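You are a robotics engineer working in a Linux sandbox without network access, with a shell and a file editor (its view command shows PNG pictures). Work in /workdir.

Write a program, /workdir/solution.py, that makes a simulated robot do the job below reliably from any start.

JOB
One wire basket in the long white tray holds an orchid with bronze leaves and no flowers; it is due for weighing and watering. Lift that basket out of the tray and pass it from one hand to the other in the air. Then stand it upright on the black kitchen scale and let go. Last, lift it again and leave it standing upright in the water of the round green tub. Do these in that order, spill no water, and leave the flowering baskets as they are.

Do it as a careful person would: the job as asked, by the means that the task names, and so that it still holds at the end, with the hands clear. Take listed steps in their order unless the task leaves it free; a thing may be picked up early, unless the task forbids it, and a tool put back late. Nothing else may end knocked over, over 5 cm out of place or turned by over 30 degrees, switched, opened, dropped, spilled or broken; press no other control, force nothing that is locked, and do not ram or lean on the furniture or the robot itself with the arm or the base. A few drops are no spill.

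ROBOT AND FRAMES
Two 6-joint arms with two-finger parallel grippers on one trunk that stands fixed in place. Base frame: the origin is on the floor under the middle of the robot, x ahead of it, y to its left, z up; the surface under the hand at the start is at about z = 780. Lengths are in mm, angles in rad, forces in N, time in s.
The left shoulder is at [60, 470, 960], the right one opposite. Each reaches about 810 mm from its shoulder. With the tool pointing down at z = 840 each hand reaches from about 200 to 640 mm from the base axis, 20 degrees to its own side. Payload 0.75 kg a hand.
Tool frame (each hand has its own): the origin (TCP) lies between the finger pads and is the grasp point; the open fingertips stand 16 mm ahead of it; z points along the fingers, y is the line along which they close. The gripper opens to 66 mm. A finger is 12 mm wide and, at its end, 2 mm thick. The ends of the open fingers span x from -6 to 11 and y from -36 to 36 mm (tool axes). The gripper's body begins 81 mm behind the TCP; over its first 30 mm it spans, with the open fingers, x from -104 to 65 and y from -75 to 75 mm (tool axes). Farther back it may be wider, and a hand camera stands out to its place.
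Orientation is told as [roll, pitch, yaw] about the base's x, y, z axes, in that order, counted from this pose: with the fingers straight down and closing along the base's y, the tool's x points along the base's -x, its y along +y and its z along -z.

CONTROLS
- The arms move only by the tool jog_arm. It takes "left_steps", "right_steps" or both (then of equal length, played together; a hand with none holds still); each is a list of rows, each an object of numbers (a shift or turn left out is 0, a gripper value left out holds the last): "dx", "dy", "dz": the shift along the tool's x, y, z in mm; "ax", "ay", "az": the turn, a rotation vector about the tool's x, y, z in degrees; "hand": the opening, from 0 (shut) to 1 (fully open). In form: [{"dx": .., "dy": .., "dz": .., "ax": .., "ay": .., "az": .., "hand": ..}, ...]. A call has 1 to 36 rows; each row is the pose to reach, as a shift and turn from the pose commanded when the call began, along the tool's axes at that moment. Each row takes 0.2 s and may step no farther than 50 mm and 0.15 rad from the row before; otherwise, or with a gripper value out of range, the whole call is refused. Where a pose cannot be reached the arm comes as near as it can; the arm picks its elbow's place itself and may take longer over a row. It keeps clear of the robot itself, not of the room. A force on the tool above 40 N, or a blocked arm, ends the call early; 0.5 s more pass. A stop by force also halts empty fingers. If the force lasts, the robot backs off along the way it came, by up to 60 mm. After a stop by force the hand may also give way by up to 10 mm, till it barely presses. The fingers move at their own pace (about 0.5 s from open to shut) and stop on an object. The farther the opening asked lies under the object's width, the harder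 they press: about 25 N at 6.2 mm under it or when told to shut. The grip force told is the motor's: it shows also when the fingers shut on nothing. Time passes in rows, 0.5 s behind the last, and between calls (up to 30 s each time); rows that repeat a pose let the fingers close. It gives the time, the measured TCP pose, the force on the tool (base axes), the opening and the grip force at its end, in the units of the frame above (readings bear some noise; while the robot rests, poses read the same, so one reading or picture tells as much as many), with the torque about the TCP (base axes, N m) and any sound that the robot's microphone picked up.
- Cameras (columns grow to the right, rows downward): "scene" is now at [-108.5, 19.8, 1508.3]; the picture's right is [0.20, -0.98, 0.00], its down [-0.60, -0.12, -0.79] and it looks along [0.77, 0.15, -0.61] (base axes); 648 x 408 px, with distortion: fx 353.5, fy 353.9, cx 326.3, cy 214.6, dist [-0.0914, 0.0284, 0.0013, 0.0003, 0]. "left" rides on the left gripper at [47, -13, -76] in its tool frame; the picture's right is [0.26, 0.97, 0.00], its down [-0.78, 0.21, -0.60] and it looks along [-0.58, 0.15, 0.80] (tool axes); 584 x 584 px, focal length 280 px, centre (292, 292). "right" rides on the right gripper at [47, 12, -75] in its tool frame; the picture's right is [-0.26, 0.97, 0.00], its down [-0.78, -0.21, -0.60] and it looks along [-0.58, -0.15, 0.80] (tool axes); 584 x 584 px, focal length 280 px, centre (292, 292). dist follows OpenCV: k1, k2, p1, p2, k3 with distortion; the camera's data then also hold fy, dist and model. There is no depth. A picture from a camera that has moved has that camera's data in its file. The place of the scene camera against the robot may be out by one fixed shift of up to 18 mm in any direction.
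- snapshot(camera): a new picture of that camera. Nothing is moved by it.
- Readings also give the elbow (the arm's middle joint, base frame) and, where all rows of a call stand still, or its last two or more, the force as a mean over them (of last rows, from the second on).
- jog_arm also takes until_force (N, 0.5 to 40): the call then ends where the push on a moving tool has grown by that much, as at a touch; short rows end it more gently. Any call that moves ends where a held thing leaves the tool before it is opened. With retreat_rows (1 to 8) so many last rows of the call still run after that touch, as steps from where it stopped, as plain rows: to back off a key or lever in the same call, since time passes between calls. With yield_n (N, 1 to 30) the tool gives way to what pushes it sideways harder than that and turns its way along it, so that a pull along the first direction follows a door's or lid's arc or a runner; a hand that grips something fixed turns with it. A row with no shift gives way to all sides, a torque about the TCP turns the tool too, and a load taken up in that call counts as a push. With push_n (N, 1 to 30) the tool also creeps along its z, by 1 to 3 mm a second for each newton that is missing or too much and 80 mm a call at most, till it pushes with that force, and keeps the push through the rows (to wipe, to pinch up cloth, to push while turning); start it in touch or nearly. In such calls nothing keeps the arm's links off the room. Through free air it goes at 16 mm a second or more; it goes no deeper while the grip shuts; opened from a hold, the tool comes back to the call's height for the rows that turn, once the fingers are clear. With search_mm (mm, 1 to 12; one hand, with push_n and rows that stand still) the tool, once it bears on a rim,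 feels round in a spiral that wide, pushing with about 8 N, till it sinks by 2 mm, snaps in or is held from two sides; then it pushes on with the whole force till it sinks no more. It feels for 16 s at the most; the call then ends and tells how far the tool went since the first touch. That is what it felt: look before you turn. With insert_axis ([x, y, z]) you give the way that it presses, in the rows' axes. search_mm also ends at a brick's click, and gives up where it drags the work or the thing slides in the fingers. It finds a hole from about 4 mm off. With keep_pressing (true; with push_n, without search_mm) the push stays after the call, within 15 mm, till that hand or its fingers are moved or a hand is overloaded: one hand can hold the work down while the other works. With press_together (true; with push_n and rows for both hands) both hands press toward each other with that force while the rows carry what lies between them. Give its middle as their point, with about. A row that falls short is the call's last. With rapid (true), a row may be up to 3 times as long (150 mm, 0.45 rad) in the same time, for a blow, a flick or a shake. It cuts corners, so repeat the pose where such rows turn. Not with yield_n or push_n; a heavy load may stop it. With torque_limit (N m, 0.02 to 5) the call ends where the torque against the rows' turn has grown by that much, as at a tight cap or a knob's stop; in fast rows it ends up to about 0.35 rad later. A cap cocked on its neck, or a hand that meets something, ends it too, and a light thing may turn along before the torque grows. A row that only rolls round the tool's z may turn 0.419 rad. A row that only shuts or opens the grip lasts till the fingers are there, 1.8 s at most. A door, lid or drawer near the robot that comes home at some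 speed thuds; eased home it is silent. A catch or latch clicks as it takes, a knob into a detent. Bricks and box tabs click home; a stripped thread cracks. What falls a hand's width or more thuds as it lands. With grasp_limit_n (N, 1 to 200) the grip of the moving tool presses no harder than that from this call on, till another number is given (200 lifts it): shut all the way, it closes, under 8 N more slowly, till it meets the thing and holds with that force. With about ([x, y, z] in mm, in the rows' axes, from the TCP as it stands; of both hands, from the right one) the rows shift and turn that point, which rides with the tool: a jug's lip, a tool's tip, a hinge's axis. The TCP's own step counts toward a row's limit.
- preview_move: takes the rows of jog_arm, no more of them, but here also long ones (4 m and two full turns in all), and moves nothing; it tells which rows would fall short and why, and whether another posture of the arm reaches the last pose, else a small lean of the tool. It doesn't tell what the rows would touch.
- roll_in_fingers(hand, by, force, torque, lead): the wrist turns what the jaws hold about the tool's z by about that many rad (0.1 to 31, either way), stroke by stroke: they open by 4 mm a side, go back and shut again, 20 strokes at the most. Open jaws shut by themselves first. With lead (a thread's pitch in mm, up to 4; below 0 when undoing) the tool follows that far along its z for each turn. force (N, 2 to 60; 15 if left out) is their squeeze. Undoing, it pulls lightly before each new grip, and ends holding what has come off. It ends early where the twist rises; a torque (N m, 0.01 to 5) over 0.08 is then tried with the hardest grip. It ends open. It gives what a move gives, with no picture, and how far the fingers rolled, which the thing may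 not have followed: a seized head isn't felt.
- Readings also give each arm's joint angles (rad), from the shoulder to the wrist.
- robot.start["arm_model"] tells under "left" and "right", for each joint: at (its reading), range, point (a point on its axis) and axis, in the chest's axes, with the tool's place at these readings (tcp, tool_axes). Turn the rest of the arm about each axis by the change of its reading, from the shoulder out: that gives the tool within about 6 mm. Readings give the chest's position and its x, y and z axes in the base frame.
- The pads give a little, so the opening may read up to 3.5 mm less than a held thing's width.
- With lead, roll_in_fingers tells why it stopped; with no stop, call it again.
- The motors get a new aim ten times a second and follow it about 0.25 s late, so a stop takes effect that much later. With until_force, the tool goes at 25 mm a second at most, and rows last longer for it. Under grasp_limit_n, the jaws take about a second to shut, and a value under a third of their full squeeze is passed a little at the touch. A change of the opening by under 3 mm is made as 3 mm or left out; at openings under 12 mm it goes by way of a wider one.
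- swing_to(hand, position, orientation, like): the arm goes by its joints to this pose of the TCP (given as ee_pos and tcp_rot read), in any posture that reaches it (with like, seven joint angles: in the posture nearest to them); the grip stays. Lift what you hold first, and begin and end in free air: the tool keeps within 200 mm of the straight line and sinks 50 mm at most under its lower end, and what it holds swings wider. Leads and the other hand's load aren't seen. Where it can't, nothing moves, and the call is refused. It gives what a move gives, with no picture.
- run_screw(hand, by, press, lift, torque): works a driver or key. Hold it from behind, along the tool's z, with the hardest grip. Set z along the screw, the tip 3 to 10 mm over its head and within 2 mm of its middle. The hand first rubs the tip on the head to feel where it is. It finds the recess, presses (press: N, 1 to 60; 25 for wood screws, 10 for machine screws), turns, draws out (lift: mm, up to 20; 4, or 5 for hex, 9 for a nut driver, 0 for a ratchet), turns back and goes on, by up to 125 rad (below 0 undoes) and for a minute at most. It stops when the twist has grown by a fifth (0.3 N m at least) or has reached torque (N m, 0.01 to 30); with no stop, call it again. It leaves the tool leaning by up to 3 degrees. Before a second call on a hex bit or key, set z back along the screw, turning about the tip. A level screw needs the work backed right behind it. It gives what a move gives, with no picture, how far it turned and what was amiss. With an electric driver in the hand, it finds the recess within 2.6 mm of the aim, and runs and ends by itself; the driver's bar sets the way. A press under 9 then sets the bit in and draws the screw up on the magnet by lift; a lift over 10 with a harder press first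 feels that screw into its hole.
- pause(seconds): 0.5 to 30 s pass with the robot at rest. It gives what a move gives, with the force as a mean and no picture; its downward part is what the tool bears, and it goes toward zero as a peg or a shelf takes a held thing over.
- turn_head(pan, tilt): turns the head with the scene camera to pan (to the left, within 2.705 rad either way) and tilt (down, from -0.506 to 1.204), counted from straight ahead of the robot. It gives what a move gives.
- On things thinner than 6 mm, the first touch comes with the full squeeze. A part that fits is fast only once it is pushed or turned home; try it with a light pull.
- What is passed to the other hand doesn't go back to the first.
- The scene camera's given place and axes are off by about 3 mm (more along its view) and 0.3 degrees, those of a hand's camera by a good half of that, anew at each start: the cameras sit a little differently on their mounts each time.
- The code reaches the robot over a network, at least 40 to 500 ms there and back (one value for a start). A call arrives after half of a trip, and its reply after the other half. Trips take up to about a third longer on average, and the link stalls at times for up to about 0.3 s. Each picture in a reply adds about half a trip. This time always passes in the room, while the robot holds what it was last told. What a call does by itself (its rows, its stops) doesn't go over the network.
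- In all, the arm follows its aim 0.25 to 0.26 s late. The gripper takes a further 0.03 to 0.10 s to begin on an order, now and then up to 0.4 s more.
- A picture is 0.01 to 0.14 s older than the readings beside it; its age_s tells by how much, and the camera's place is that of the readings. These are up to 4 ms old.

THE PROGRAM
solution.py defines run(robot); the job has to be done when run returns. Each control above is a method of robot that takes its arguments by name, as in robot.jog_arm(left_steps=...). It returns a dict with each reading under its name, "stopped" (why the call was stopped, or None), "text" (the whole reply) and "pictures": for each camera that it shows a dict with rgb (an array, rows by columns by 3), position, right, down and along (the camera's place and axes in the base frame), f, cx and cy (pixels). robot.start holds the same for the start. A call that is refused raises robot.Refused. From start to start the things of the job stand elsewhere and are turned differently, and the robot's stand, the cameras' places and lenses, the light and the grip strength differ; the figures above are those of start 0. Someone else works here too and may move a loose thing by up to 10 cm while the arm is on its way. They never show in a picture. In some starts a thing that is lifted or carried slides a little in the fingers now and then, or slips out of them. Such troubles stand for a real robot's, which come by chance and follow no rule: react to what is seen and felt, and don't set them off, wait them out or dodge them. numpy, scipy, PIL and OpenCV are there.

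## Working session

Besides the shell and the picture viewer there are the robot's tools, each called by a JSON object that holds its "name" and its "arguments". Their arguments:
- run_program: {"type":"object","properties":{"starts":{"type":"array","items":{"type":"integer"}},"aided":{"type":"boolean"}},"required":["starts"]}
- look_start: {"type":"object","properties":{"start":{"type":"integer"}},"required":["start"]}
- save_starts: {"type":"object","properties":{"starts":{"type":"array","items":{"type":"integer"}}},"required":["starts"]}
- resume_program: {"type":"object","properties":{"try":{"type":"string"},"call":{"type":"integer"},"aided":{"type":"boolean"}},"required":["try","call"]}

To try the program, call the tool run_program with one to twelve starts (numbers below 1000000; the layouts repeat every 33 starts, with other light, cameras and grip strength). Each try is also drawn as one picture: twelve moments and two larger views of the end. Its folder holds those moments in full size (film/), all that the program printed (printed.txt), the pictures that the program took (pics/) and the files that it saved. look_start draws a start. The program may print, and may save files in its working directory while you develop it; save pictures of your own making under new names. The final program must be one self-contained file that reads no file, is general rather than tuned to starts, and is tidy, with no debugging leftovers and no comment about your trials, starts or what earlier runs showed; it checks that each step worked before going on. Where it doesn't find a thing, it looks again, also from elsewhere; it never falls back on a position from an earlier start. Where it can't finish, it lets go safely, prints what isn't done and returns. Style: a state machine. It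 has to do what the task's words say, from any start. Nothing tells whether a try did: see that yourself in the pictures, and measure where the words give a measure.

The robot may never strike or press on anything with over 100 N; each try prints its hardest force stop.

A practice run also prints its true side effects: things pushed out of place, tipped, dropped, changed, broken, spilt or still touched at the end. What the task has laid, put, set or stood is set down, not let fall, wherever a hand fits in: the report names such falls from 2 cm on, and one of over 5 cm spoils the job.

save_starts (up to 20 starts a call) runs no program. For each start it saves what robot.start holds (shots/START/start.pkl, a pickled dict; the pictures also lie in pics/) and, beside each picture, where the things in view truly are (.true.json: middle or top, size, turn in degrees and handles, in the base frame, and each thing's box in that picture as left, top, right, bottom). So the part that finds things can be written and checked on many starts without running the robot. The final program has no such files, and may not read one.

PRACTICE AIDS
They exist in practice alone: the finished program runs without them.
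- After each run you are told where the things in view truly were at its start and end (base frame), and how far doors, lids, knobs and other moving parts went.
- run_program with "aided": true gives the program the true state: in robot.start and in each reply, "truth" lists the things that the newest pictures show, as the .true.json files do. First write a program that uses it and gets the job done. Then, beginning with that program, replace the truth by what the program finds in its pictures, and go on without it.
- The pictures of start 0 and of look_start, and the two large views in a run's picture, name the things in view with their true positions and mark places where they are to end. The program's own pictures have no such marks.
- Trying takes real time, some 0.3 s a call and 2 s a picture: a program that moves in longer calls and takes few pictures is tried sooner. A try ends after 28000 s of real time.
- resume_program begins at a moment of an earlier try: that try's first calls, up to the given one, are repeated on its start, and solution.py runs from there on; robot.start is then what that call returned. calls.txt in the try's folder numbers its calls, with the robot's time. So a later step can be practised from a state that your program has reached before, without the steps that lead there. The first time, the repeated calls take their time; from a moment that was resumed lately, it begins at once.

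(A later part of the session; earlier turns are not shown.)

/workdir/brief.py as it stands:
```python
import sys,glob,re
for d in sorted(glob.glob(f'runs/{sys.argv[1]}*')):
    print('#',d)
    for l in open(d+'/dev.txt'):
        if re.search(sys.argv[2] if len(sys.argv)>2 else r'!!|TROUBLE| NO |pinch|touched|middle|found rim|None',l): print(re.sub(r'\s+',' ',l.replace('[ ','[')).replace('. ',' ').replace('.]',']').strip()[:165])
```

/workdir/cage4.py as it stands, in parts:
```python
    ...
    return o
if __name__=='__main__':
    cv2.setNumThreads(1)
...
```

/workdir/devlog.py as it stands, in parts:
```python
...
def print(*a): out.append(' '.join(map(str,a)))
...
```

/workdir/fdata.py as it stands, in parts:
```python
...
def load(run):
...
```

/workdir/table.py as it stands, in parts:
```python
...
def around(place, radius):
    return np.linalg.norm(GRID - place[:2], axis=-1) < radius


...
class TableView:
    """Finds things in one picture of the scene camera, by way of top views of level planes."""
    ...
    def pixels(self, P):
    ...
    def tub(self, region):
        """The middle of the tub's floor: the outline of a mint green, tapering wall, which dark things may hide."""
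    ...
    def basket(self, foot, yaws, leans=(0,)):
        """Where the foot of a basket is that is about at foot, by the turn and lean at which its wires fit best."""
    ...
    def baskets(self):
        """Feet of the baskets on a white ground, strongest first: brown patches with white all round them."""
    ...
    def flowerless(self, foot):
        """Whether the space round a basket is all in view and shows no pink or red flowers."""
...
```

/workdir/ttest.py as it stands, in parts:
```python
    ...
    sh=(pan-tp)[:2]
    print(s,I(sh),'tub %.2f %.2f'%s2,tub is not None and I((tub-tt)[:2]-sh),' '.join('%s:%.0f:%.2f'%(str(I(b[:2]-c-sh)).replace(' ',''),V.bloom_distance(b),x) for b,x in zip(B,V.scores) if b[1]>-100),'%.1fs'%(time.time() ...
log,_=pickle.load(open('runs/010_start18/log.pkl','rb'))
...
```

```bash
cd /workdir; python3 brief.py 021 '!!|TROUBLE| NO |FAKE|pinch|touched|found basket|None|== (recover|locate|lift|withdraw)' | cut -c1-150
```

```text
# runs/021_start43
== locate t=7 call 6 gaps 66.0 65.6 N 0.1 0.1
[2] found basket [785 355 784] 0.00 err [10 6]
== lift t=32 call 19 gaps 19.9 65.6 N 9.7 0.1
pinch [30.8 0 7.3] now [32.9 0.7 7.3] gap 2.0 rose 2
== withdraw t=92 call 49 gaps 29.8 2.0 N 0.1 27.0
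touched True at 1.7 shift [-7.5 -15 0 ] 5 6 6 6 7 5 8 0 0
== lift t=138 call 80 gaps 65.6 21.1 N 0.1 17.6
FAKE SLIP
[24] R NO 0.28 6 [454.8 -69.7 1126.5] d26 tool [ 8.2 8.8 -11.2] yaw 100 up [-8.4 -6.3] head 51 gap 19.2 TRUE [465 -77 1105] yaw 90 tilt 1 foot 881
TROUBLE the basket slipped out
== recover t=150 call 86 gaps 65.6 19.2 N 0.0 0.1
[25] R NO 0.32 6 [455.8 -68.9 1120 ] d32 tool [14.9 8.6 -11.2] yaw 96 up [-14.6 7.9] head 51 gap 19.2 TRUE [466 -77 1105] yaw 90 tilt 2 foot 880
== locate t=156 call 89 gaps 65.6 65.5 N 0.1 0.0
[26] found basket [477.5 -170 784 ] 0.12 err [7.5 -6 ]
== lift t=179 call 100 gaps 65.6 20.2 N 0.1 10.8
touched True at -1.8 shift [-2.5 -2.5 -6.1] 6 5 6 6 6 5 6 7 5 6 6 7 5 6 5 5 5 6 6 7 4 -0 0
# runs/021_start46
== locate t=7 call 6 gaps 66.0 65.9 N 0.1 0.0
[2] found basket [752.5 285 784 ] 0.00 err [1.5 10 ]
== locate t=24 call 14 gaps 66.0 65.9 N 0.1 0.0
[5] found basket [752.5 285 784 ] 0.00 err [1.5 10 ]
== lift t=44 call 26 gaps 19.8 65.9 N 4.2 0.0
FAKE SLIP
pinch [29.2 -0 7.8] now [42 0.9 7.8] gap 2.0 rose 9
== withdraw t=97 call 55 gaps 29.9 2.0 N 0.4 33.0
FAKE SLIP
TROUBLE the basket slipped out
== recover t=117 call 62 gaps 65.8 0.0 N 0.0 25.9
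== locate t=122 call 64 gaps 65.8 65.9 N 0.0 0.1
[21] found basket [462.5 -25 798 ] 0.05 err [10.5 0 ]
== lift t=147 call 78 gaps 65.8 20.0 N 0.0 6.0
touched True at -3.9 shift [-2.5 -10 0 ] 7 6 6 6 5 7 5 7 8 6 4 3 0 0
== lift t=195 call 117 gaps 65.8 20.2 N 0.1 8.9
touched True at 0.2 shift [-10 -17.5 -1.5] 5 5 7 6 6 6 7 6 6 7 6 6 6 6 5 5 5 6 7 5 5 0 0
# runs/021_start47
== locate t=8 call 6 gaps 65.9 65.9 N 0.1 0.1
[2] found basket [767.5 297.5 784 ] 0.00 err [-0.5 9.5]
== lift t=30 call 18 gaps 20.2 65.9 N 6.0 0.0
pinch [31.7 0 2.3] now [32.5 1.9 2.3] gap 2.2 rose 1
== withdraw t=95 call 51 gaps 29.8 2.2 N 0.3 22.3
FAKE SLIP
TROUBLE the basket slipped out
== recover t=112 call 57 gaps 65.8 0.0 N 0.1 16.1
== locate t=116 call 59 gaps 65.8 65.9 N 0.0 0.0
[17] found basket [430.1 72.7 798 ] 0.05 err [-3.9 5.7]
== lift t=144 call 75 gaps 65.8 19.5 N 0.1 4.0
touched True at 1.4 shift [15 7.5 0 ] 5 6 6 7 5 6 7 6 5 6 6 0 0
== lift t=193 call 113 gaps 65.8 19.4 N 0.0 2.0
touched True at -1.8 shift [ 7.5 -15 -1 ] 5 5 6 5 6 7 5 6 6 6 6 6 7 5 6 6 5 6 6 3 1 7 0 0
# runs/021_start48
== locate t=7 call 6 gaps 66.0 65.8 N 0.1 0.0
[2] found basket [765 215 784] 0.00 err [26 11]
[3] L NO 0.46 1 [833.3 310.1 986.6] d71 tool [52.9 10.2 218 ] yaw -70 up [3.1 -9.5] head -12 gap 66.0 TRUE [733 198 1007] yaw -68 tilt 0 foot 784
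[4] L NO 0.43 0 [868 387.1 1011.4] d126 tool [30.1 69 259.2] yaw -2 up [2.5 3 ] head 2 gap 66.0 TRUE [733 198 1007] yaw -68 tilt 0 foot 784
== locate t=24 call 14 gaps 66.0 65.8 N 0.2 0.2
[5] found basket [765 215 784] 0.00 err [26 11]
== lift t=40 call 24 gaps 19.6 65.8 N 9.8 0.0
FAKE SLIP
pinch [32.1 0 3 ] now [45.7 -0.1 3 ] gap 1.9 rose 11
== withdraw t=92 call 51 gaps 30.1 1.9 N 0.4 32.9
touched True at 4.7 shift [-2.5 -5 0 ] 6 5 6 7 4 0 0
== lift t=139 call 80 gaps 66.0 20.7 N 0.0 16.3
!! 81 jog_arm stopped in row 7 (right hand): the held thing left the tool; the commanded pose is now the []
TROUBLE stopped in row 7 (right hand): the held thing left the tool; the commanded pose is now the measured one
== recover t=141 call 81 gaps 66.0 18.1 N 0.2 32.4
== lift t=141 call 81 gaps 66.0 18.1 N 0.2 32.4
touched True at -4.9 shift [-17.5 -10 -13.2] 6 5 7 6 5 6 6 7 6 6 6 6 6 6 6 6 6 5 6 7 6 2 1 1
```

```bash
cd /workdir; python3 - <<'E'
import pickle,numpy as np
log,moves=pickle.load(open('runs/021_start48/log.pkl','rb'))
for i in list(range(78,90))+list(range(108,120)):
    n,k,r=moves[i];print(i+1,n,len(k.get('right_steps',[])),[s['hand'] for s in k.get('right_steps',[]) if 'hand' in s][:1],r['time'],r['right_ee_pos'],r['right_finger_gap'],r['right_gripper_force'],r['right_contact_force'],r['stopped'])
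print(moves[80][2]['text'][:400])
E
tail -22 runs/021_start48/dev.txt | cut -c1-190
```

```text
79 snapshot 0 [] 136.2 [428.2, -12.0, 999.0] 66.0 0.0 [-8.9, -11.3, 2.9] None
80 jog_arm 3 [0.2803030303030303] 139.0 [428.9, -11.6, 1000.0] 20.7 16.3 [-5.7, -10.5, 5.6] None
81 jog_arm 11 [] 141.4 [430.1, -9.3, 1092.1] 18.1 32.4 [1.6, 2.9, 2.3] stopped in row 7 (right hand): the held thing left the tool; the commanded pose is now the measured one
82 jog_arm 5 [] 143.0 [429.8, -9.5, 1124.7] 18.1 32.7 [0.3, 0.8, -14.1] None
83 jog_arm 7 [] 145.0 [453.5, -63.2, 1125.7] 18.0 33.3 [11.6, 14.3, -8.2] None
84 jog_arm 11 [] 147.7 [502.8, -173.7, 1127.0] 18.0 33.4 [14.3, 10.8, -6.0] None
85 jog_arm 8 [] 149.9 [536.0, -250.0, 1130.9] 18.0 32.7 [-10.7, -1.9, -2.1] None
86 jog_arm 3 [] 151.1 [537.3, -249.2, 1125.9] 18.0 32.9 [-12.1, -2.3, -0.9] None
87 snapshot 0 [] 151.1 [537.3, -249.2, 1125.9] 18.0 32.9 [-12.1, -2.3, -0.9] None
88 jog_arm 3 [] 152.4 [537.6, -249.4, 1116.2] 18.0 33.4 [1.5, 1.7, 4.9] None
89 jog_arm 2 [] 153.4 [537.3, -249.5, 1110.2] 18.0 32.8 [1.3, 2.1, 5.2] None
90 jog_arm 2 [] 154.3 [536.5, -250.0, 1104.9] 18.0 32.3 [3.1, 1.7, 3.7] None
109 jog_arm 2 [] 172.6 [537.5, -249.5, 992.3] 18.0 32.5 [0.6, 1.0, 5.5] None
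110 jog_arm 2 [] 173.5 [537.1, -249.5, 990.0] 18.0 33.1 [-0.9, -0.4, 6.6] None
111 jog_arm 2 [] 174.5 [536.3, -249.2, 989.2] 18.0 33.7 [-5.6, -2.3, 10.2] None
112 jog_arm 2 [] 175.4 [536.1, -248.7, 988.4] 17.8 33.5 [-11.2, -4.3, 13.1] None
113 jog_arm 2 [] 176.4 [536.9, -248.6, 988.3] 17.8 32.8 [0.2, 0.9, 0.6] None
114 jog_arm 3 [1] 178.2 [537.8, -248.6, 984.1] 66.0 0.0 [2.7, 0.4, 1.1] None
115 jog_arm 10 [] 180.9 [452.3, -315.3, 988.9] 66.0 0.0 [11.1, 3.2, -9.0] None
116 snapshot 0 [] 180.9 [452.3, -315.3, 988.9] 66.0 0.0 [11.1, 3.2, -9.0] None
117 jog_arm 5 [] 183.4 [428.5, -334.1, 989.9] 66.0 0.0 [10.5, 2.8, -9.2] None
118 jog_arm 9 [] 185.8 [427.3, -341.0, 1125.6] 66.0 0.0 [2.3, -0.6, -9.9] None
119 snapshot 0 [] 185.8 [427.3, -341.0, 1125.6] 66.0 0.0 [2.3, -0.6, -9.9] None
120 snapshot 0 [] 185.8 [427.3, -341.0, 1125.6] 66.0 0.0 [2.3, -0.6, -9.9] None
time: 141.4
left_ee_pos: [397.1, 359.4, 1131.0]
left_tcp_rot: [2.309, -1.534, -3.007]
left_contact_force: [-0.5, -1.6, 3.4]
left_wrist_torque: [0.2, 0.2, 0.25]
left_finger_gap: 66.0
left_gripper_force: 0.2
left_joint angles: [-0.098, -0.483, 0.0, 2.492, -1.152, -0.899, 0.946]
left_elbow: [-26.0, 462.0, 1253.0]
right_ee_pos: [430.1, -9.3, 1092.1]
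right_tcp_rot: [-2.962, -1.425, -2.641]
right_contac
 [20] found scale [438.  -27.5 798. ] 0.71 err [10.   2.5]  TRUE [ 432.  -32. 1065.] yaw -98 tilt 2 foot 839
  touched True at 4.7 shift [-2.5 -5.   0. ]  6 5 6 7 4 0 0
 [21] R ok 0.59 22 [ 419.9  -40.2 1007.8] d20 tool [ 38.    7.  108.7] yaw -96 up [-1.4  3.1] head 69 gap 66.0  TRUE [ 427.  -31. 1021.] yaw -97 tilt 0 foot 798
 [22] found scale [440.5 -27.5 798. ] 0.75   TRUE [ 427.  -31. 1021.] yaw -97 tilt 0 foot 798
 [23] found rim [446.1 -27.9 798. ] 0.17 err [10.1  1.1]  TRUE [ 427.  -31. 1021.] yaw -97 tilt 0 foot 798
== grasp t=128 call 73 gaps 66.0 66.0 N 0.1 0.0
 [24] R ok 0.82 40 [ 413.8  -20.9 1010.3] d20 tool [ 7.9 21.9 91.5] yaw -95 up [-1.2  1.3] head 38 gap 66.0  TRUE [ 427.  -31. 1021.] yaw -97 tilt 0 foot 798
 [25] R ok 0.86 41 [ 416.6  -21.3 1012.3] d4 tool [-8.4 -2.7 34.9] yaw -94 up [-1.8  1.5] head 39 gap 66.0  TRUE [ 427.  -31. 1021.] yaw -97 tilt 0 foot 798
 [26] R ok 0.61 24 [ 418.3  -22.4 1013.8] d3 tool [-17.   -2.  -11.5] yaw -94 up [-1.9  1.7] head 39 gap 66.0  TRUE [ 427.  -31. 1021.] yaw -97 tilt 0 foot 798
== lift t=139 call 80 gaps 66.0 20.7 N 0.0 16.3
!! 81 jog_arm stopped in row 7 (right hand): the held thing left the tool; the commanded pose is now the []
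  TROUBLE stopped in row 7 (right hand): the held thing left the tool; the commanded pose is now the measured one 
== recover t=141 call 81 gaps 66.0 18.1 N 0.2 32.4
== lift t=141 call 81 gaps 66.0 18.1 N 0.2 32.4
== soak t=143 call 82 gaps 66.0 18.1 N 0.1 32.7
 [27] found tub [ 540. -250.  784.] 0.58 0.71 err [10.  0.]  TRUE [ 531. -266. 1146.] yaw -99 tilt 4 foot 919
  touched True at -4.9 shift [-17.5 -10.  -13.2]  6 5 7 6 5 6 6 7 6 6 6 6 6 6 6 6 6 5 6 7 6 2 1 1
 [28] R ok 0.81 39 [ 526.5 -249.   993.9] d13 tool [11.9  5.3 98.8] yaw -98 up [-0.4  1.4] head 39 gap 66.0  TRUE [ 536. -261. 1007.] yaw -100 tilt 0 foot 784
== finish t=181 call 116 gaps 66.0 66.0 N 0.1 0.0
 [29] found tub [ 545.  -252.5  784. ] 0.58 0.44 err [15.  -2.5]  TRUE [ 536. -261. 1007.] yaw -100 tilt 0 foot 784
 [30] found rim [ 552.7 -257.   784. ] 0.13 err [8.7 2. ]  TRUE [ 536. -261. 1007.] yaw -100 tilt 0 foot 784
  off the middle [ 7.7 -4.5  0. ] 
```

```bash
cd /workdir; python3 - <<'E'
import glob,pickle,re
for d in sorted(glob.glob('runs/01[3-9]*')+glob.glob('runs/02*')):
    try: L=open(d+'/dev.txt').read().split('\n')
    except: continue
    st=''
    for l in L:
        if l.startswith('=='): st=l.split()[1]
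        if l.startswith('!!'): print(d[5:],st,l[:140])
E
```

```text
013_start5 present !! 19 jog_arm stopped in row 5 (left hand): the force on the tool passed its limit at 40 N (the readings []
013_start5 present !! 20 jog_arm stopped in row 4 (left hand): the force on the tool passed its limit at 40 N (the readings []
014_start10 hand_over !! 56 jog_arm stopped in row 1 (right hand): the held thing left the tool; the commanded pose is now the []
014_start6 lift !! 87 jog_arm stopped in row 10 (right hand): the held thing left the tool; the commanded pose is now th []
014_start8 fold !! 24 jog_arm stopped in row 4 (left hand): the force on the tool passed its limit at 40 N (the readings []
014_start8 hand_over !! 54 jog_arm stopped in row 4 (left hand): the held thing left the tool; the commanded pose is now the  []
014_start8 hand_over !! 79 jog_arm stopped in row 3 (left hand): the held thing left the tool; the commanded pose is now the  []
014_start8 hand_over !! 107 jog_arm stopped in row 3 (right hand): the force on the tool passed its limit at 40 N (the reading []
015_start19 fold !! 22 jog_arm stopped in row 3 (left hand): the force on the tool passed its limit at 40 N (the readings []
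015_start19 fold !! 23 jog_arm stopped in row 5 (left hand): the force on the tool passed its limit at 40 N (the readings []
015_start19 fold !! 24 jog_arm stopped in row 5 (left hand): the force on the tool passed its limit at 40 N (the readings []
015_start19 fold !! 25 jog_arm stopped in row 4 (left hand): the force on the tool passed its limit at 40 N (the readings []
015_start19 fold !! 26 jog_arm stopped in row 4 (left hand): the force on the tool passed its limit at 40 N (the readings []
015_start19 fold !! 27 jog_arm stopped in row 4 (left hand): the force on the tool passed its limit at 40 N (the readings []
015_start19 fold !! 28 jog_arm stopped in row 5 (left hand): the force on the tool passed its limit at 40 N (the readings []
015_start19 fold !! 29 jog_arm stopped in row 5 (left hand): the force on the tool passed its limit at 40 N (the readings []
015_start19 fold !! 30 jog_arm stopped in row 5 (left hand): the force on the tool passed its limit at 40 N (the readings []
015_start19 fold !! 31 jog_arm stopped in row 4 (left hand): the force on the tool passed its limit at 40 N (the readings []
015_start19 fold !! 32 jog_arm stopped in row 5 (left hand): the force on the tool passed its limit at 40 N (the readings []
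015_start19 fold !! 33 jog_arm stopped in row 5 (left hand): the force on the tool passed its limit at 40 N (the readings []
015_start19 fold !! 34 jog_arm stopped in row 5 (left hand): the force on the tool passed its limit at 40 N (the readings []
015_start19 fold !! 35 jog_arm stopped in row 6 (left hand): the force on the tool passed its limit at 40 N (the readings []
015_start19 fold !! 36 jog_arm stopped in row 7 (left hand): the force on the tool passed its limit at 40 N (the readings []
015_start19 fold !! 37 jog_arm stopped in row 5 (left hand): the force on the tool passed its limit at 40 N (the readings []
015_start8 fold !! 26 jog_arm stopped in row 16 (left hand): the force on the tool passed its limit at 40 N (the reading []
015_start8 fold !! 27 jog_arm stopped in row 5 (left hand): the force on the tool passed its limit at 40 N (the readings []
015_start8 fold !! 28 jog_arm stopped in row 6 (left hand): the force on the tool passed its limit at 40 N (the readings []
016_start19 lift !! 22 swing_to stopped (left hand): the force on the tool passed its limit at 40 N (the readings are from []
016_start19 lift !! 23 swing_to stopped (left hand): the force on the tool passed its limit at 40 N (the readings are from []
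017_start19 fold !! 22 jog_arm stopped in row 3 (left hand): the force on the tool passed its limit at 40 N (the readings []
018_start41 fold !! 23 jog_arm stopped in row 9 (left hand): the force on the tool passed its limit at 40 N (the readings []
018_start41 withdraw !! 51 jog_arm stopped in row 2 (right hand): the held thing left the tool; the commanded pose is now the []
019_start34 take !! 39 jog_arm stopped in row 3 (left hand): the held thing left the tool; the commanded pose is now the  []
019_start34 hand_over !! 41 jog_arm stopped in row 4 (right hand): the held thing left the tool; the commanded pose is now the []
019_start34 hand_over !! 74 jog_arm stopped in row 3 (right hand): the force on the tool passed its limit at 40 N (the reading []
019_start34 take !! 101 jog_arm stopped in row 1 (left hand): the held thing left the tool; the commanded pose is now the  []
019_start39 present !! 27 jog_arm stopped in row 4 (left hand): the force on the tool passed its limit at 40 N (the readings []
019_start39 present !! 28 jog_arm stopped in row 3 (left hand): the force on the tool passed its limit at 40 N (the readings []
019_start39 present !! 29 jog_arm stopped in row 3 (left hand): the force on the tool passed its limit at 40 N (the readings []
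021_start48 lift !! 81 jog_arm stopped in row 7 (right hand): the held thing left the tool; the commanded pose is now the []
```

```bash
cd /workdir; python3 - <<'E'
import pickle,numpy as np
for run,calls in (('014_start6',[87]),('014_start10',[56]),('018_start41',[51]),('019_start34',[39,41,101])):
    log,moves=pickle.load(open(f'runs/{run}/log.pkl','rb'))
    for c in calls:
        print(run,c)
        for i in range(c-3,c+2):
            n,k,r=moves[i];s=[a for a in k if 'steps' in a]
            print('  ',i+1,n,s,[x['hand'] for x in k[s[0]] if 'hand' in x][:1] if s else '',r['time'],'L',r['left_finger_gap'],r['left_gripper_force'],'R',r['right_finger_gap'],r['right_gripper_force'],(r['stopped'] or '')[:40])
E
```

```text
014_start6 87
   85 snapshot []  126.5 L 65.8 0.1 R 65.9 0.1 
   86 jog_arm ['right_steps'] [0.2727272727272727] 129.2 L 65.8 0.1 R 19.4 8.1 
   87 jog_arm ['right_steps'] [] 132.0 L 65.8 0.1 R 17.8 25.9 stopped in row 10 (right hand): the held
   88 jog_arm ['right_steps'] [] 133.4 L 65.8 0.0 R 17.8 26.2 
   89 jog_arm ['right_steps'] [] 135.5 L 65.8 0.0 R 17.8 26.0 
014_start10 56
   54 jog_arm ['left_steps'] [] 91.7 L 66.0 0.1 R 2.0 24.9 
   55 snapshot []  91.7 L 66.0 0.1 R 2.0 24.9 
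   56 jog_arm ['left_steps'] [] 93.7 L 66.0 0.1 R 0.0 19.5 stopped in row 1 (right hand): the held 
   57 jog_arm ['right_steps'] [] 95.0 L 66.0 0.1 R 0.0 19.1 
   58 jog_arm ['right_steps'] [] 96.0 L 66.0 0.1 R 0.0 19.4 
018_start41 51
   49 snapshot []  97.5 L 36.4 0.9 R 2.1 30.4 
   50 jog_arm ['left_steps'] [1] 100.1 L 65.8 0.0 R 2.1 31.5 
   51 jog_arm ['left_steps'] [] 101.1 L 65.8 0.1 R 0.0 23.9 stopped in row 2 (right hand): the held 
   52 jog_arm ['left_steps'] [] 103.4 L 65.8 0.1 R 0.0 24.0 
   53 jog_arm ['left_steps'] [] 107.5 L 65.8 0.1 R 0.0 24.2 
019_start34 39
   37 jog_arm ['right_steps'] [] 82.1 L 19.4 7.0 R 66.0 0.0 
   38 snapshot []  82.1 L 19.4 7.0 R 66.0 0.0 
   39 jog_arm ['right_steps'] [0] 85.0 L 18.0 33.2 R 2.0 33.5 stopped in row 3 (left hand): the held t
   40 jog_arm ['left_steps'] [0.5454545454545454] 86.5 L 36.0 0.1 R 1.9 33.4 
   41 jog_arm ['right_steps'] [] 88.1 L 36.2 2.4 R 0.0 25.7 stopped in row 4 (right hand): the held 
019_start34 41
   39 jog_arm ['right_steps'] [0] 85.0 L 18.0 33.2 R 2.0 33.5 stopped in row 3 (left hand): the held t
   40 jog_arm ['left_steps'] [0.5454545454545454] 86.5 L 36.0 0.1 R 1.9 33.4 
   41 jog_arm ['right_steps'] [] 88.1 L 36.2 2.4 R 0.0 25.7 stopped in row 4 (right hand): the held 
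   42 jog_arm ['right_steps'] [1] 89.7 L 36.4 2.7 R 66.0 0.0 
   43 jog_arm ['right_steps'] [] 92.8 L 36.4 2.2 R 66.0 0.1 
019_start34 101
   99 jog_arm ['right_steps'] [] 163.2 L 36.7 6.8 R 66.0 0.8 
   100 snapshot []  163.2 L 36.7 6.8 R 66.0 0.8 
   101 jog_arm ['right_steps'] [0] 165.1 L 36.6 1.2 R 33.0 32.6 stopped in row 1 (left hand): the held t
   102 jog_arm ['right_steps'] [1] 166.5 L 36.0 0.0 R 65.8 0.1 
   103 jog_arm ['right_steps'] [] 169.5 L 36.0 0.5 R 65.8 0.0 
```

{"name": "save_starts", "arguments": {"starts": [99,100,101,102,103,104,105,106,107,108,109,110,111,112,113,114,115,116,117,118]}}

```text
shots/99: start.pkl, pics/000_scene.true.json, pics/000_right.true.json, pics/000_left.true.json
shots/100: start.pkl, pics/000_scene.true.json, pics/000_right.true.json, pics/000_left.true.json
shots/101: start.pkl, pics/000_scene.true.json, pics/000_right.true.json, pics/000_left.true.json
shots/102: start.pkl, pics/000_scene.true.json, pics/000_right.true.json, pics/000_left.true.json
shots/103: start.pkl, pics/000_scene.true.json, pics/000_right.true.json, pics/000_left.true.json
shots/104: start.pkl, pics/000_scene.true.json, pics/000_right.true.json, pics/000_left.true.json
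shots/105: start.pkl, pics/000_scene.true.json, pics/000_right.true.json, pics/000_left.true.json
shots/106: start.pkl, pics/000_scene.true.json, pics/000_right.true.json, pics/000_left.true.json
shots/107: start.pkl, pics/000_scene.true.json, pics/000_right.true.json, pics/000_left.true.json
shots/108: start.pkl, pics/000_scene.true.json, pics/000_right.true.json, pics/000_left.true.json
shots/109: start.pkl, pics/000_scene.true.json, pics/000_right.true.json, pics/000_left.true.json
shots/110: start.pkl, pics/000_scene.true.json, pics/000_right.true.json, pics/000_left.true.json
shots/111: start.pkl, pics/000_scene.true.json, pics/000_right.true.json, pics/000_left.true.json
shots/112: start.pkl, pics/000_scene.true.json, pics/000_right.true.json, pics/000_left.true.json
shots/113: start.pkl, pics/000_scene.true.json, pics/000_right.true.json, pics/000_left.true.json
shots/114: start.pkl, pics/000_scene.true.json, pics/000_right.true.json, pics/000_left.true.json
shots/115: start.pkl, pics/000_scene.true.json, pics/000_right.true.json, pics/000_left.true.json
shots/116: start.pkl, pics/000_scene.true.json, pics/000_right.true.json, pics/000_left.true.json
shots/117: start.pkl, pics/000_scene.true.json, pics/000_right.true.json, pics/000_left.true.json
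shots/118: start.pkl, pics/000_scene.true.json, pics/000_right.true.json, pics/000_left.true.json
```

```bash
cd /workdir; cat ttest2.py | head -40; ls shots
```

```text
from table import *
import pickle,json,time
np.set_printoptions(precision=0,suppress=True,linewidth=200)
I=lambda v:None if v is None else tuple(int(round(x)) for x in v[:2])
for s in range(20):
    d=pickle.load(open(f'shots/{s}/start.pkl','rb'));T=json.load(open(f'shots/{s}/pics/000_scene.true.json'));T=T['things']
    T={t['name']:t for t in T};V=TableView(d['pictures']['scene']);t0=time.time()
    pan=V.pan();s1=V.score;tub=V.tub();s2=V.score;B=V.baskets()
    c=np.array(T['bronze wing basket']['centre'][:2]);tp=np.array(T['kitchen scale pan']['top']);tt=tp+[102,-220,-14]
    sh=(pan-tp)[:2]
    print(s,I(sh),' '.join('%s:%.2f'%(str(I(b[:2]-c-sh)).replace(' ',''),x) for b,x in zip(B,V.scores) if V.flowerless(b)),'%.1fs'%(time.time()-t0))
0
1
10
100
101
102
103
104
105
106
107
108
109
11
110
111
112
113
114
115
116
117
118
12
13
14
15
16
17
18
19
2
3
4
5
6
7
8
9
99
```

```bash
cd /workdir; cat > ttest3.py <<'E'
from table import *
import pickle,json,time,sys
np.set_printoptions(precision=0,suppress=True,linewidth=200)
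I=lambda v:None if v is None else str(tuple(int(round(x)) for x in v[:2])).replace(' ','')
LS,RS=np.array([60,470,960.]),np.array([60,-470,960.])
reg=around(LS,1010)&around(RS,860)
for s in map(int,sys.argv[1:]):
    d=pickle.load(open(f'shots/{s}/start.pkl','rb'));T=json.load(open(f'shots/{s}/pics/000_scene.true.json'));T=T['things']
    T={t['name']:t for t in T};V=TableView(d['pictures']['scene'])
    pan=V.pan(reg);s1=V.score;tub=V.tub(reg);s2=V.score;B=V.baskets()
    c=np.array(T['bronze wing basket']['centre'][:2]);tp=np.array(T['kitchen scale pan']['top']);tt=tp+[102,-220,-14]
    print(s,'pan',I(None if pan is None else pan-tp),'%.2f'%s1,'tub',I(None if tub is None else tub-tt),'%.2f %.2f'%s2,'|',' '.join('%s:%.2f'%(I(b[:2]-c),x) for b,x in zip(B,V.scores) if V.flowerless(b) and np.linalg.norm(b[:2]-LS[:2])<860),'| r %.0f'%np.linalg.norm(c-LS[:2]))
E
python3 ttest3.py $(seq 99 118)
```

```text
99 pan (10,-5) 0.86 tub (18,-10) 0.42 0.61 | (13,-6):0.58 | r 740
100 pan (0,5) 0.71 tub (2,0) 0.60 0.85 | (-4,2):0.86 | r 731
101 pan (0,8) 0.75 tub (2,5) 0.50 0.65 |  | r 730
102 pan (12,5) 0.79 tub (20,0) 0.52 0.73 | (26,6):0.72 (-144,-386):0.46 (-382,-251):0.38 (-434,-344):0.37 | r 739
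103 pan (-2,2) 0.81 tub (0,-2) 0.65 0.85 | (-2,4):0.70 | r 708
104 pan (2,2) 0.85 tub (-2,2) 0.57 0.81 | (11,12):0.60 (-109,-423):0.39 | r 700
105 pan (8,-5) 0.81 tub (0,-5) 0.35 0.54 | (14,2):0.64 (-396,-261):0.38 | r 705
106 pan (5,5) 0.83 tub (2,5) 0.52 0.78 | (20,6):0.63 | r 663
107 pan (-5,8) 0.80 tub (-2,2) 0.51 0.77 | (6,10):0.65 (-452,-244):0.35 (-204,-412):0.34 | r 743
108 pan (12,8) 0.71 tub (18,2) 0.62 0.77 | (32,16):0.75 | r 638
109 pan (10,5) 0.75 tub (15,0) 0.54 0.80 | (12,14):0.71 (-425,-234):0.51 (-175,-374):0.44 (-435,-324):0.40 (-218,-146):0.34 (-220,-12):0.34 (-172,-536):0.32 | r 725
110 pan (-2,2) 0.74 tub (0,-2) 0.47 0.62 | (20,4):0.77 (-130,-362):0.30 | r 690
111 pan (5,8) 0.83 tub None 0.28 0.37 | (48,14):0.57 (-335,-189):0.33 (-380,-284):0.33 | r 744
112 pan (10,-2) 0.74 tub (12,-8) 0.44 0.65 | (4,0):0.62 | r 718
113 pan (-2,5) 0.82 tub (-2,0) 0.46 0.71 | (-173,122):0.35 (-8,4):0.32 (-383,-166):0.30 | r 731
114 pan (0,5) 0.83 tub None 0.34 0.49 | (16,11):0.70 (-349,-184):0.44 (-139,-346):0.43 (-399,-276):0.36 | r 729
115 pan (2,8) 0.83 tub (8,5) 0.64 0.78 | (-9,10):0.63 | r 687
116 pan (10,0) 0.77 tub (12,-5) 0.47 0.55 | (23,-4):0.70 | r 713
117 pan (8,5) 0.80 tub (5,2) 0.46 0.74 | (13,11):0.62 (-457,-249):0.41 (-500,-339):0.36 | r 750
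118 pan (-2,0) 0.71 tub (2,-5) 0.47 0.58 | (14,0):0.76 (-168,-348):0.39 | r 732
```

```bash
cd /workdir; python3 - <<'E'
import cv2,numpy as np
ims=[cv2.putText(cv2.imread(f'shots/{s}/pics/000_scene.png'),str(s),(5,20),0,.7,(0,255,255),2) for s in (101,111,113,114)]
cv2.imwrite('v/a.png',cv2.resize(np.vstack([np.hstack(ims[:2]),np.hstack(ims[2:])]),None,fx=1.4,fy=1.4,interpolation=cv2.INTER_CUBIC))
E
```

```text
(no output)
```

View /workdir/v/a.png

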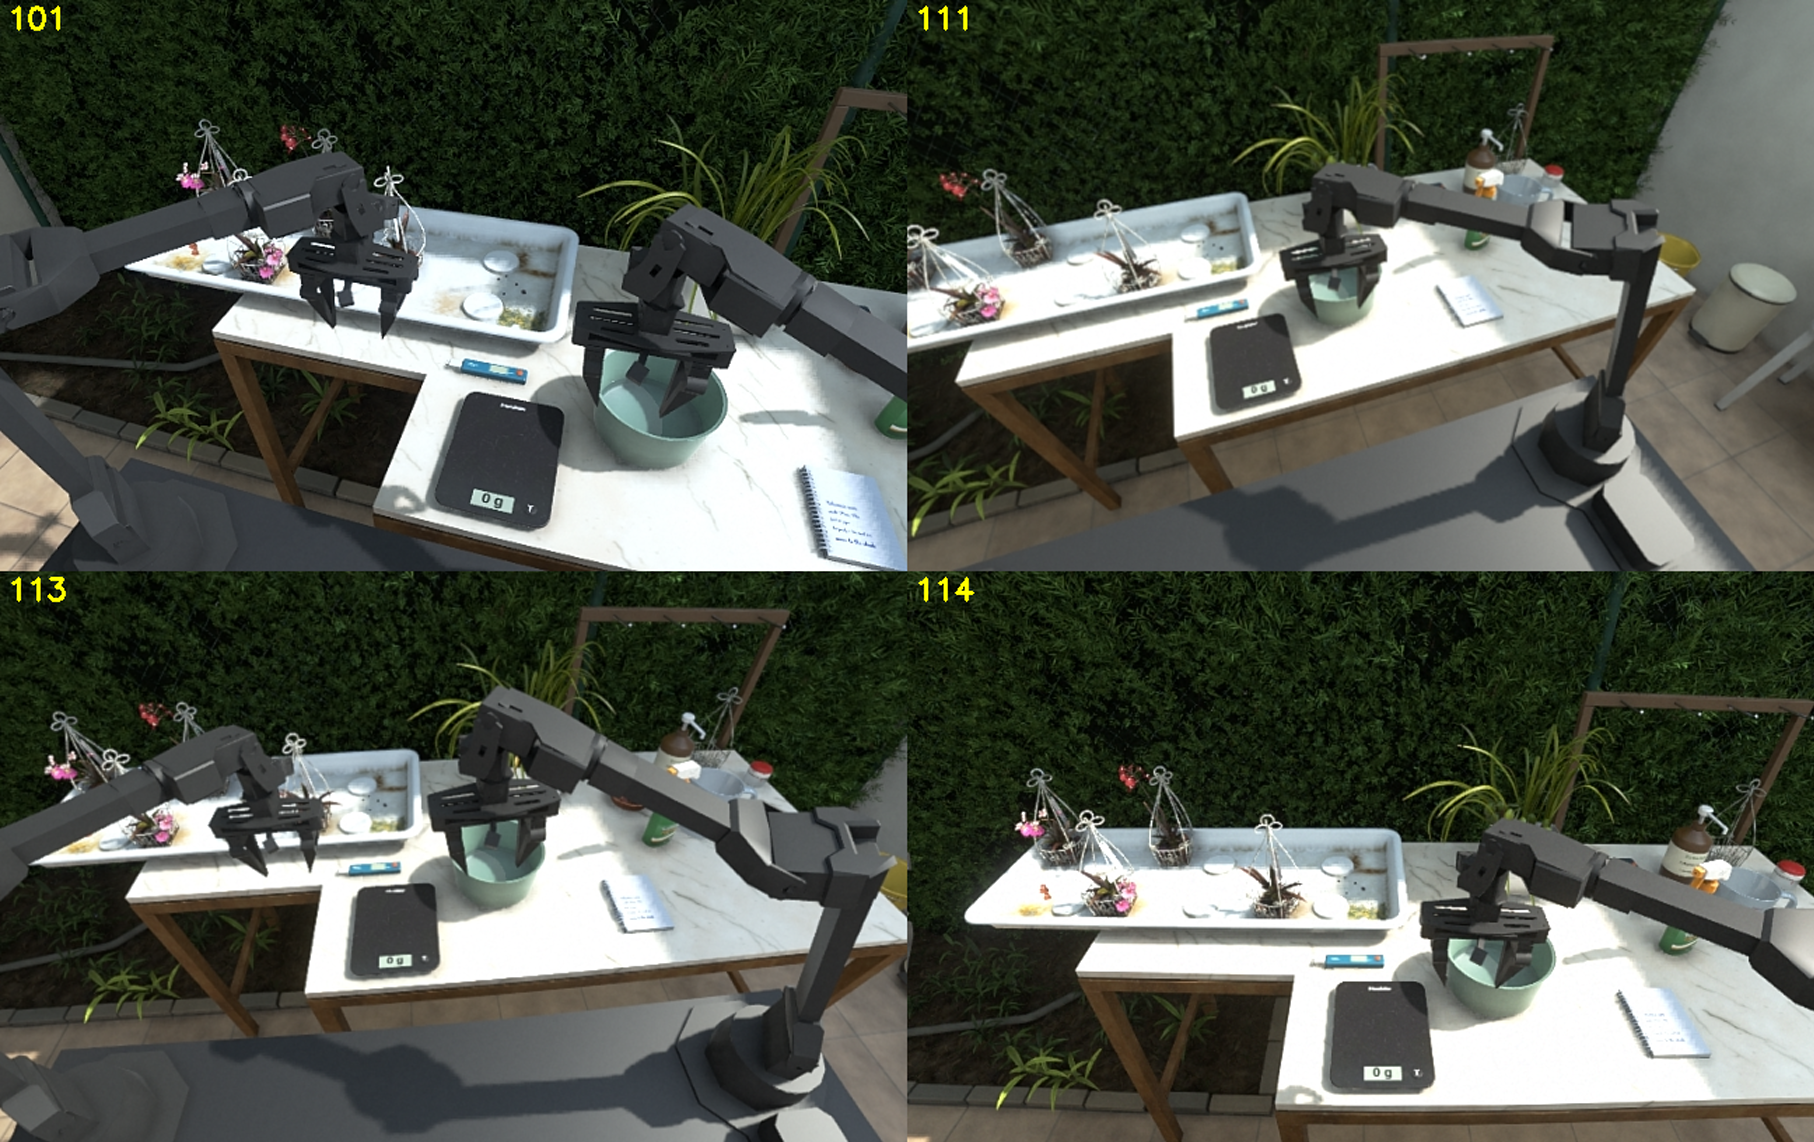

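```bash
cd /workdir; python3 - <<'E'
import pickle,json,glob,numpy as np
np.set_printoptions(precision=0,suppress=True,linewidth=200)
L=[];R=[];C=[];names={}
for s in list(range(20))+list(range(99,119)):
    d=pickle.load(open(f'shots/{s}/start.pkl','rb'));L.append(d['left_ee_pos']+list(np.degrees(d['left_tcp_rot'])));R.append(d['right_ee_pos']+list(np.degrees(d['right_tcp_rot'])));C.append(list(d['pictures']['scene']['position'])+[d['pictures']['scene']['f']]+d['chest position'])
    for f in glob.glob(f'shots/{s}/pics/*.true.json'):
        for t in json.load(open(f))['things']:
            names.setdefault(t['name'],[]).append(t.get('centre') or t.get('top'))
for n,a in (('L',L),('R',R),('C',C)):
    a=np.array(a);print(n,a.min(0),a.max(0))
L=np.array(L);print(sorted(zip(np.degrees(np.arctan2(L[:,1]-470,L[:,0]-60)).round().tolist(),np.hypot(L[:,0]-60,L[:,1]-470).round().tolist(),L[:,2].round().tolist())))
for n,a in names.items():
    a=np.array(a);print(n,len(a),a.min(0),a.max(0))
E
```

```text
L [ 222.  212. 1020.   -2.    0.   -0.] [ 408.  762. 1150.    1.    2.    0.]
R [ 264. -182. 1032.   -1.    0.   -0.] [ 350.  -51. 1100.   -0.    1.    0.]
C [-129.  -30. 1477.  276.   -0.   -0.  960.] [-104.   35. 1514.  376.    0.    0.  960.]
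[(-41.0, 396.0, 1034.0), (-40.0, 393.0, 1067.0), (-38.0, 338.0, 1057.0), (-29.0, 398.0, 1062.0), (40.0, 363.0, 1020.0), (40.0, 363.0, 1020.0), (43.0, 363.0, 1020.0), (43.0, 363.0, 1024.0), (43.0, 364.0, 1024.0), (43.0, 365.0, 1070.0), (44.0, 364.0, 1044.0), (44.0, 364.0, 1047.0), (45.0, 363.0, 1021.0), (45.0, 363.0, 1023.0), (45.0, 364.0, 1020.0), (45.0, 365.0, 1058.0), (45.0, 365.0, 1067.0), (47.0, 269.0, 1114.0), (47.0, 363.0, 1020.0), (47.0, 363.0, 1020.0), (47.0, 363.0, 1020.0), (47.0, 364.0, 1021.0), (48.0, 364.0, 1020.0), (50.0, 364.0, 1046.0), (50.0, 365.0, 1089.0), (50.0, 365.0, 1092.0), (51.0, 363.0, 1020.0), (51.0, 365.0, 1063.0), (51.0, 365.0, 1083.0), (52.0, 363.0, 1022.0), (52.0, 365.0, 1054.0), (52.0, 365.0, 1062.0), (52.0, 366.0, 1092.0), (53.0, 269.0, 1127.0), (53.0, 269.0, 1128.0), (53.0, 269.0, 1150.0), (53.0, 360.0, 1112.0), (53.0, 364.0, 1046.0), (53.0, 366.0, 1091.0), (54.0, 363.0, 1021.0)]
bronze wing basket 120 [670. 204. 914.] [802. 391. 914.]
kitchen scale pan 120 [378. -30. 798.] [478.  70. 798.]
soak tub 120 [ 480. -250.  784.] [ 580. -150.  784.]
kitchen scale tare button 120 [274. -85. 799.] [374.  15. 799.]
kitchen scale 120 [360. -30. 789.] [460.  70. 789.]
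soaking tub 120 [ 480. -250.  831.] [ 580. -150.  831.]
feed meter key 48 [530. -26. 797.] [580.  74. 797.]
feed meter 96 [530.  35. 788.] [630. 136. 788.]
long orchid leaf 291 [ 657. -344.  927.] [ 783. -129. 1049.]
lava stone 87 [665. 564. 827.] [720. 717. 829.]
rose skirt label 18 [710. 621. 930.] [710. 671. 930.]
dead leaf 6 [ 669. -253.  782.] [ 669. -253.  782.]
spiral notebook 12 [ 380. -496.  787.] [ 380. -446.  787.]
bronze wing label 9 [713. 237. 928.] [771. 291. 928.]
bronze wing orchid 3 [720. 294. 849.] [720. 294. 849.]
```

```bash
cd /workdir; cat > ttest4.py <<'E'
from table import *
import pickle,json,time,sys,glob
from multiprocessing import Pool
cv2.setNumThreads(1)
I=lambda v:None if v is None else str(tuple(int(round(x)) for x in v[:2])).replace(' ','')
LS=np.array([60,470,960.])
def one(a):
    if a.startswith('runs'):
        log,_=pickle.load(open(a+'/log.pkl','rb'));l=[l for l in log if l['tag']=='locate'][0];pic=l['pic'];T=l['truth'];a=a[5:].replace('start','')
    else:
        pic=pickle.load(open(f'shots/{a}/start.pkl','rb'))['pictures']['scene'];T=json.load(open(f'shots/{a}/pics/000_scene.true.json'))['things']
    T={t['name']:t for t in T};V=TableView(pic);B=V.baskets();c=np.array(T['bronze wing basket']['centre'][:2]);o=[]
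    for b,x in zip(B,V.scores):
        if V.flowerless(b) and np.linalg.norm(b[:2]-LS[:2])<860:
            f=V.basket(b,np.arange(0,2*np.pi,.2));o.append('%s %.2f>%s %.0f'%(I(b[:2]-c),x,'-' if f is None else I(f[:2]-c),V.score*1000))
    return a+' '+' | '.join(o[:3])
if __name__=='__main__':
    for r in Pool(4).map(one,[str(s) for s in range(99,119)]+sorted(glob.glob('runs/019*')+glob.glob('runs/02*')+glob.glob('runs/018*'))): print(r)
E
time python3 ttest4.py
```

```text
99 (13,-6) 0.58>(8,-1) 85
100 (-4,2) 0.86>(-4,8) 150
101 
102 (26,6) 0.72>(28,12) 131 | (-144,-386) 0.46>- 73 | (-382,-251) 0.38>- 71
103 (-2,4) 0.70>(14,2) 123
104 (11,12) 0.60>(-2,10) 106 | (-109,-423) 0.39>(-79,-448) 99
105 (14,2) 0.64>(7,-8) 112 | (-396,-261) 0.38>- 67
106 (20,6) 0.63>- 72
107 (6,10) 0.65>(10,13) 164 | (-452,-244) 0.35>- 77 | (-204,-412) 0.34>- 82
108 (32,16) 0.75>(12,6) 120
109 (12,14) 0.71>(28,14) 125 | (-425,-234) 0.51>- 74 | (-175,-374) 0.44>- 71
110 (20,4) 0.77>(-2,-2) 95 | (-130,-362) 0.30>- 54
111 (48,14) 0.57>(15,6) 114 | (-335,-189) 0.33>- 59 | (-380,-284) 0.33>- 35
112 (4,0) 0.62>(24,0) 127
113 (-173,122) 0.35>- 56 | (-8,4) 0.32>(17,7) 98 | (-383,-166) 0.30>- 85
114 (16,11) 0.70>(-6,-6) 126 | (-349,-184) 0.44>- 41 | (-139,-346) 0.43>(-109,-362) 89
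115 (-9,10) 0.63>- 81
116 (23,-4) 0.70>- 82
117 (13,11) 0.62>(16,4) 149 | (-457,-249) 0.41>- 82 | (-500,-339) 0.36>- 50
118 (14,0) 0.76>(14,2) 147 | (-168,-348) 0.39>- 71
018_19 (30,-6) 0.56>(12,-3) 108
018_41 (20,0) 0.64>(18,3) 175
018_51 (13,24) 0.49>(16,16) 154
018_52 (27,-6) 0.56>(24,-3) 115
019_33 
019_34 (24,8) 0.68>(6,8) 118
019_35 (-1,9) 0.53>(6,2) 156
019_36 (21,14) 0.66>(4,12) 148
019_37 (6,4) 0.64>(-2,2) 130
019_38 (11,4) 0.65>(4,-6) 123
019_39 (17,16) 0.53>(7,4) 114
019_40 (8,-4) 0.61>- 79
020_35 (-1,9) 0.50>(6,2) 167
020_42 (20,6) 0.64>(0,-2) 93
020_44 (16,-6) 0.62>(-7,-9) 113
020_45 (-5,-9) 0.38>(-2,-6) 123
021_43 (10,6) 0.60>(0,1) 133
021_46 (2,10) 0.58>(9,10) 142
021_47 (0,10) 0.56>(-8,7) 111
021_48 (26,11) 0.59>(8,4) 102
real	0m53.253s
user	1m42.283s
sys	0m2.416s
```

```bash
cd /workdir; grep -A4 "== locate" runs/019_start33/dev.txt | cut -c1-120; python3 - <<'E'
from table import *
import pickle
ims=[]
for r in ('019_start33','020_start45','018_start51','020_start35'):
    log,_=pickle.load(open(f'runs/{r}/log.pkl','rb'));l=[l for l in log if l['tag']=='locate'][0]
    V=TableView(l['pic']);B=V.baskets();im=l['pic']['rgb'][:,:,::-1].copy()
    for b,s in zip(B,V.scores):
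        u=V.pixels(b).astype(int);cv2.putText(im,'%.2f'%s,(int(u[0])-15,int(u[1])+22),0,.4,(0,160,0) if V.flowerless(b) else (0,0,255),1)
    ims.append(cv2.putText(im,r,(5,20),0,.6,(0,255,255),2))
cv2.imwrite('v/a.png',cv2.resize(np.vstack([np.hstack(ims[:2]),np.hstack(ims[2:])]),None,fx=1.4,fy=1.4,interpolation=cv2.INTER_CUBIC))
E
```

```text
== locate t=5 call 4 gaps 65.9 65.9 N 0.0 0.1
 [2] found basket None 0.00  
 [3] found basket None 0.00  
 [4] found basket None 0.00  
 [5] found basket None 0.00  
```

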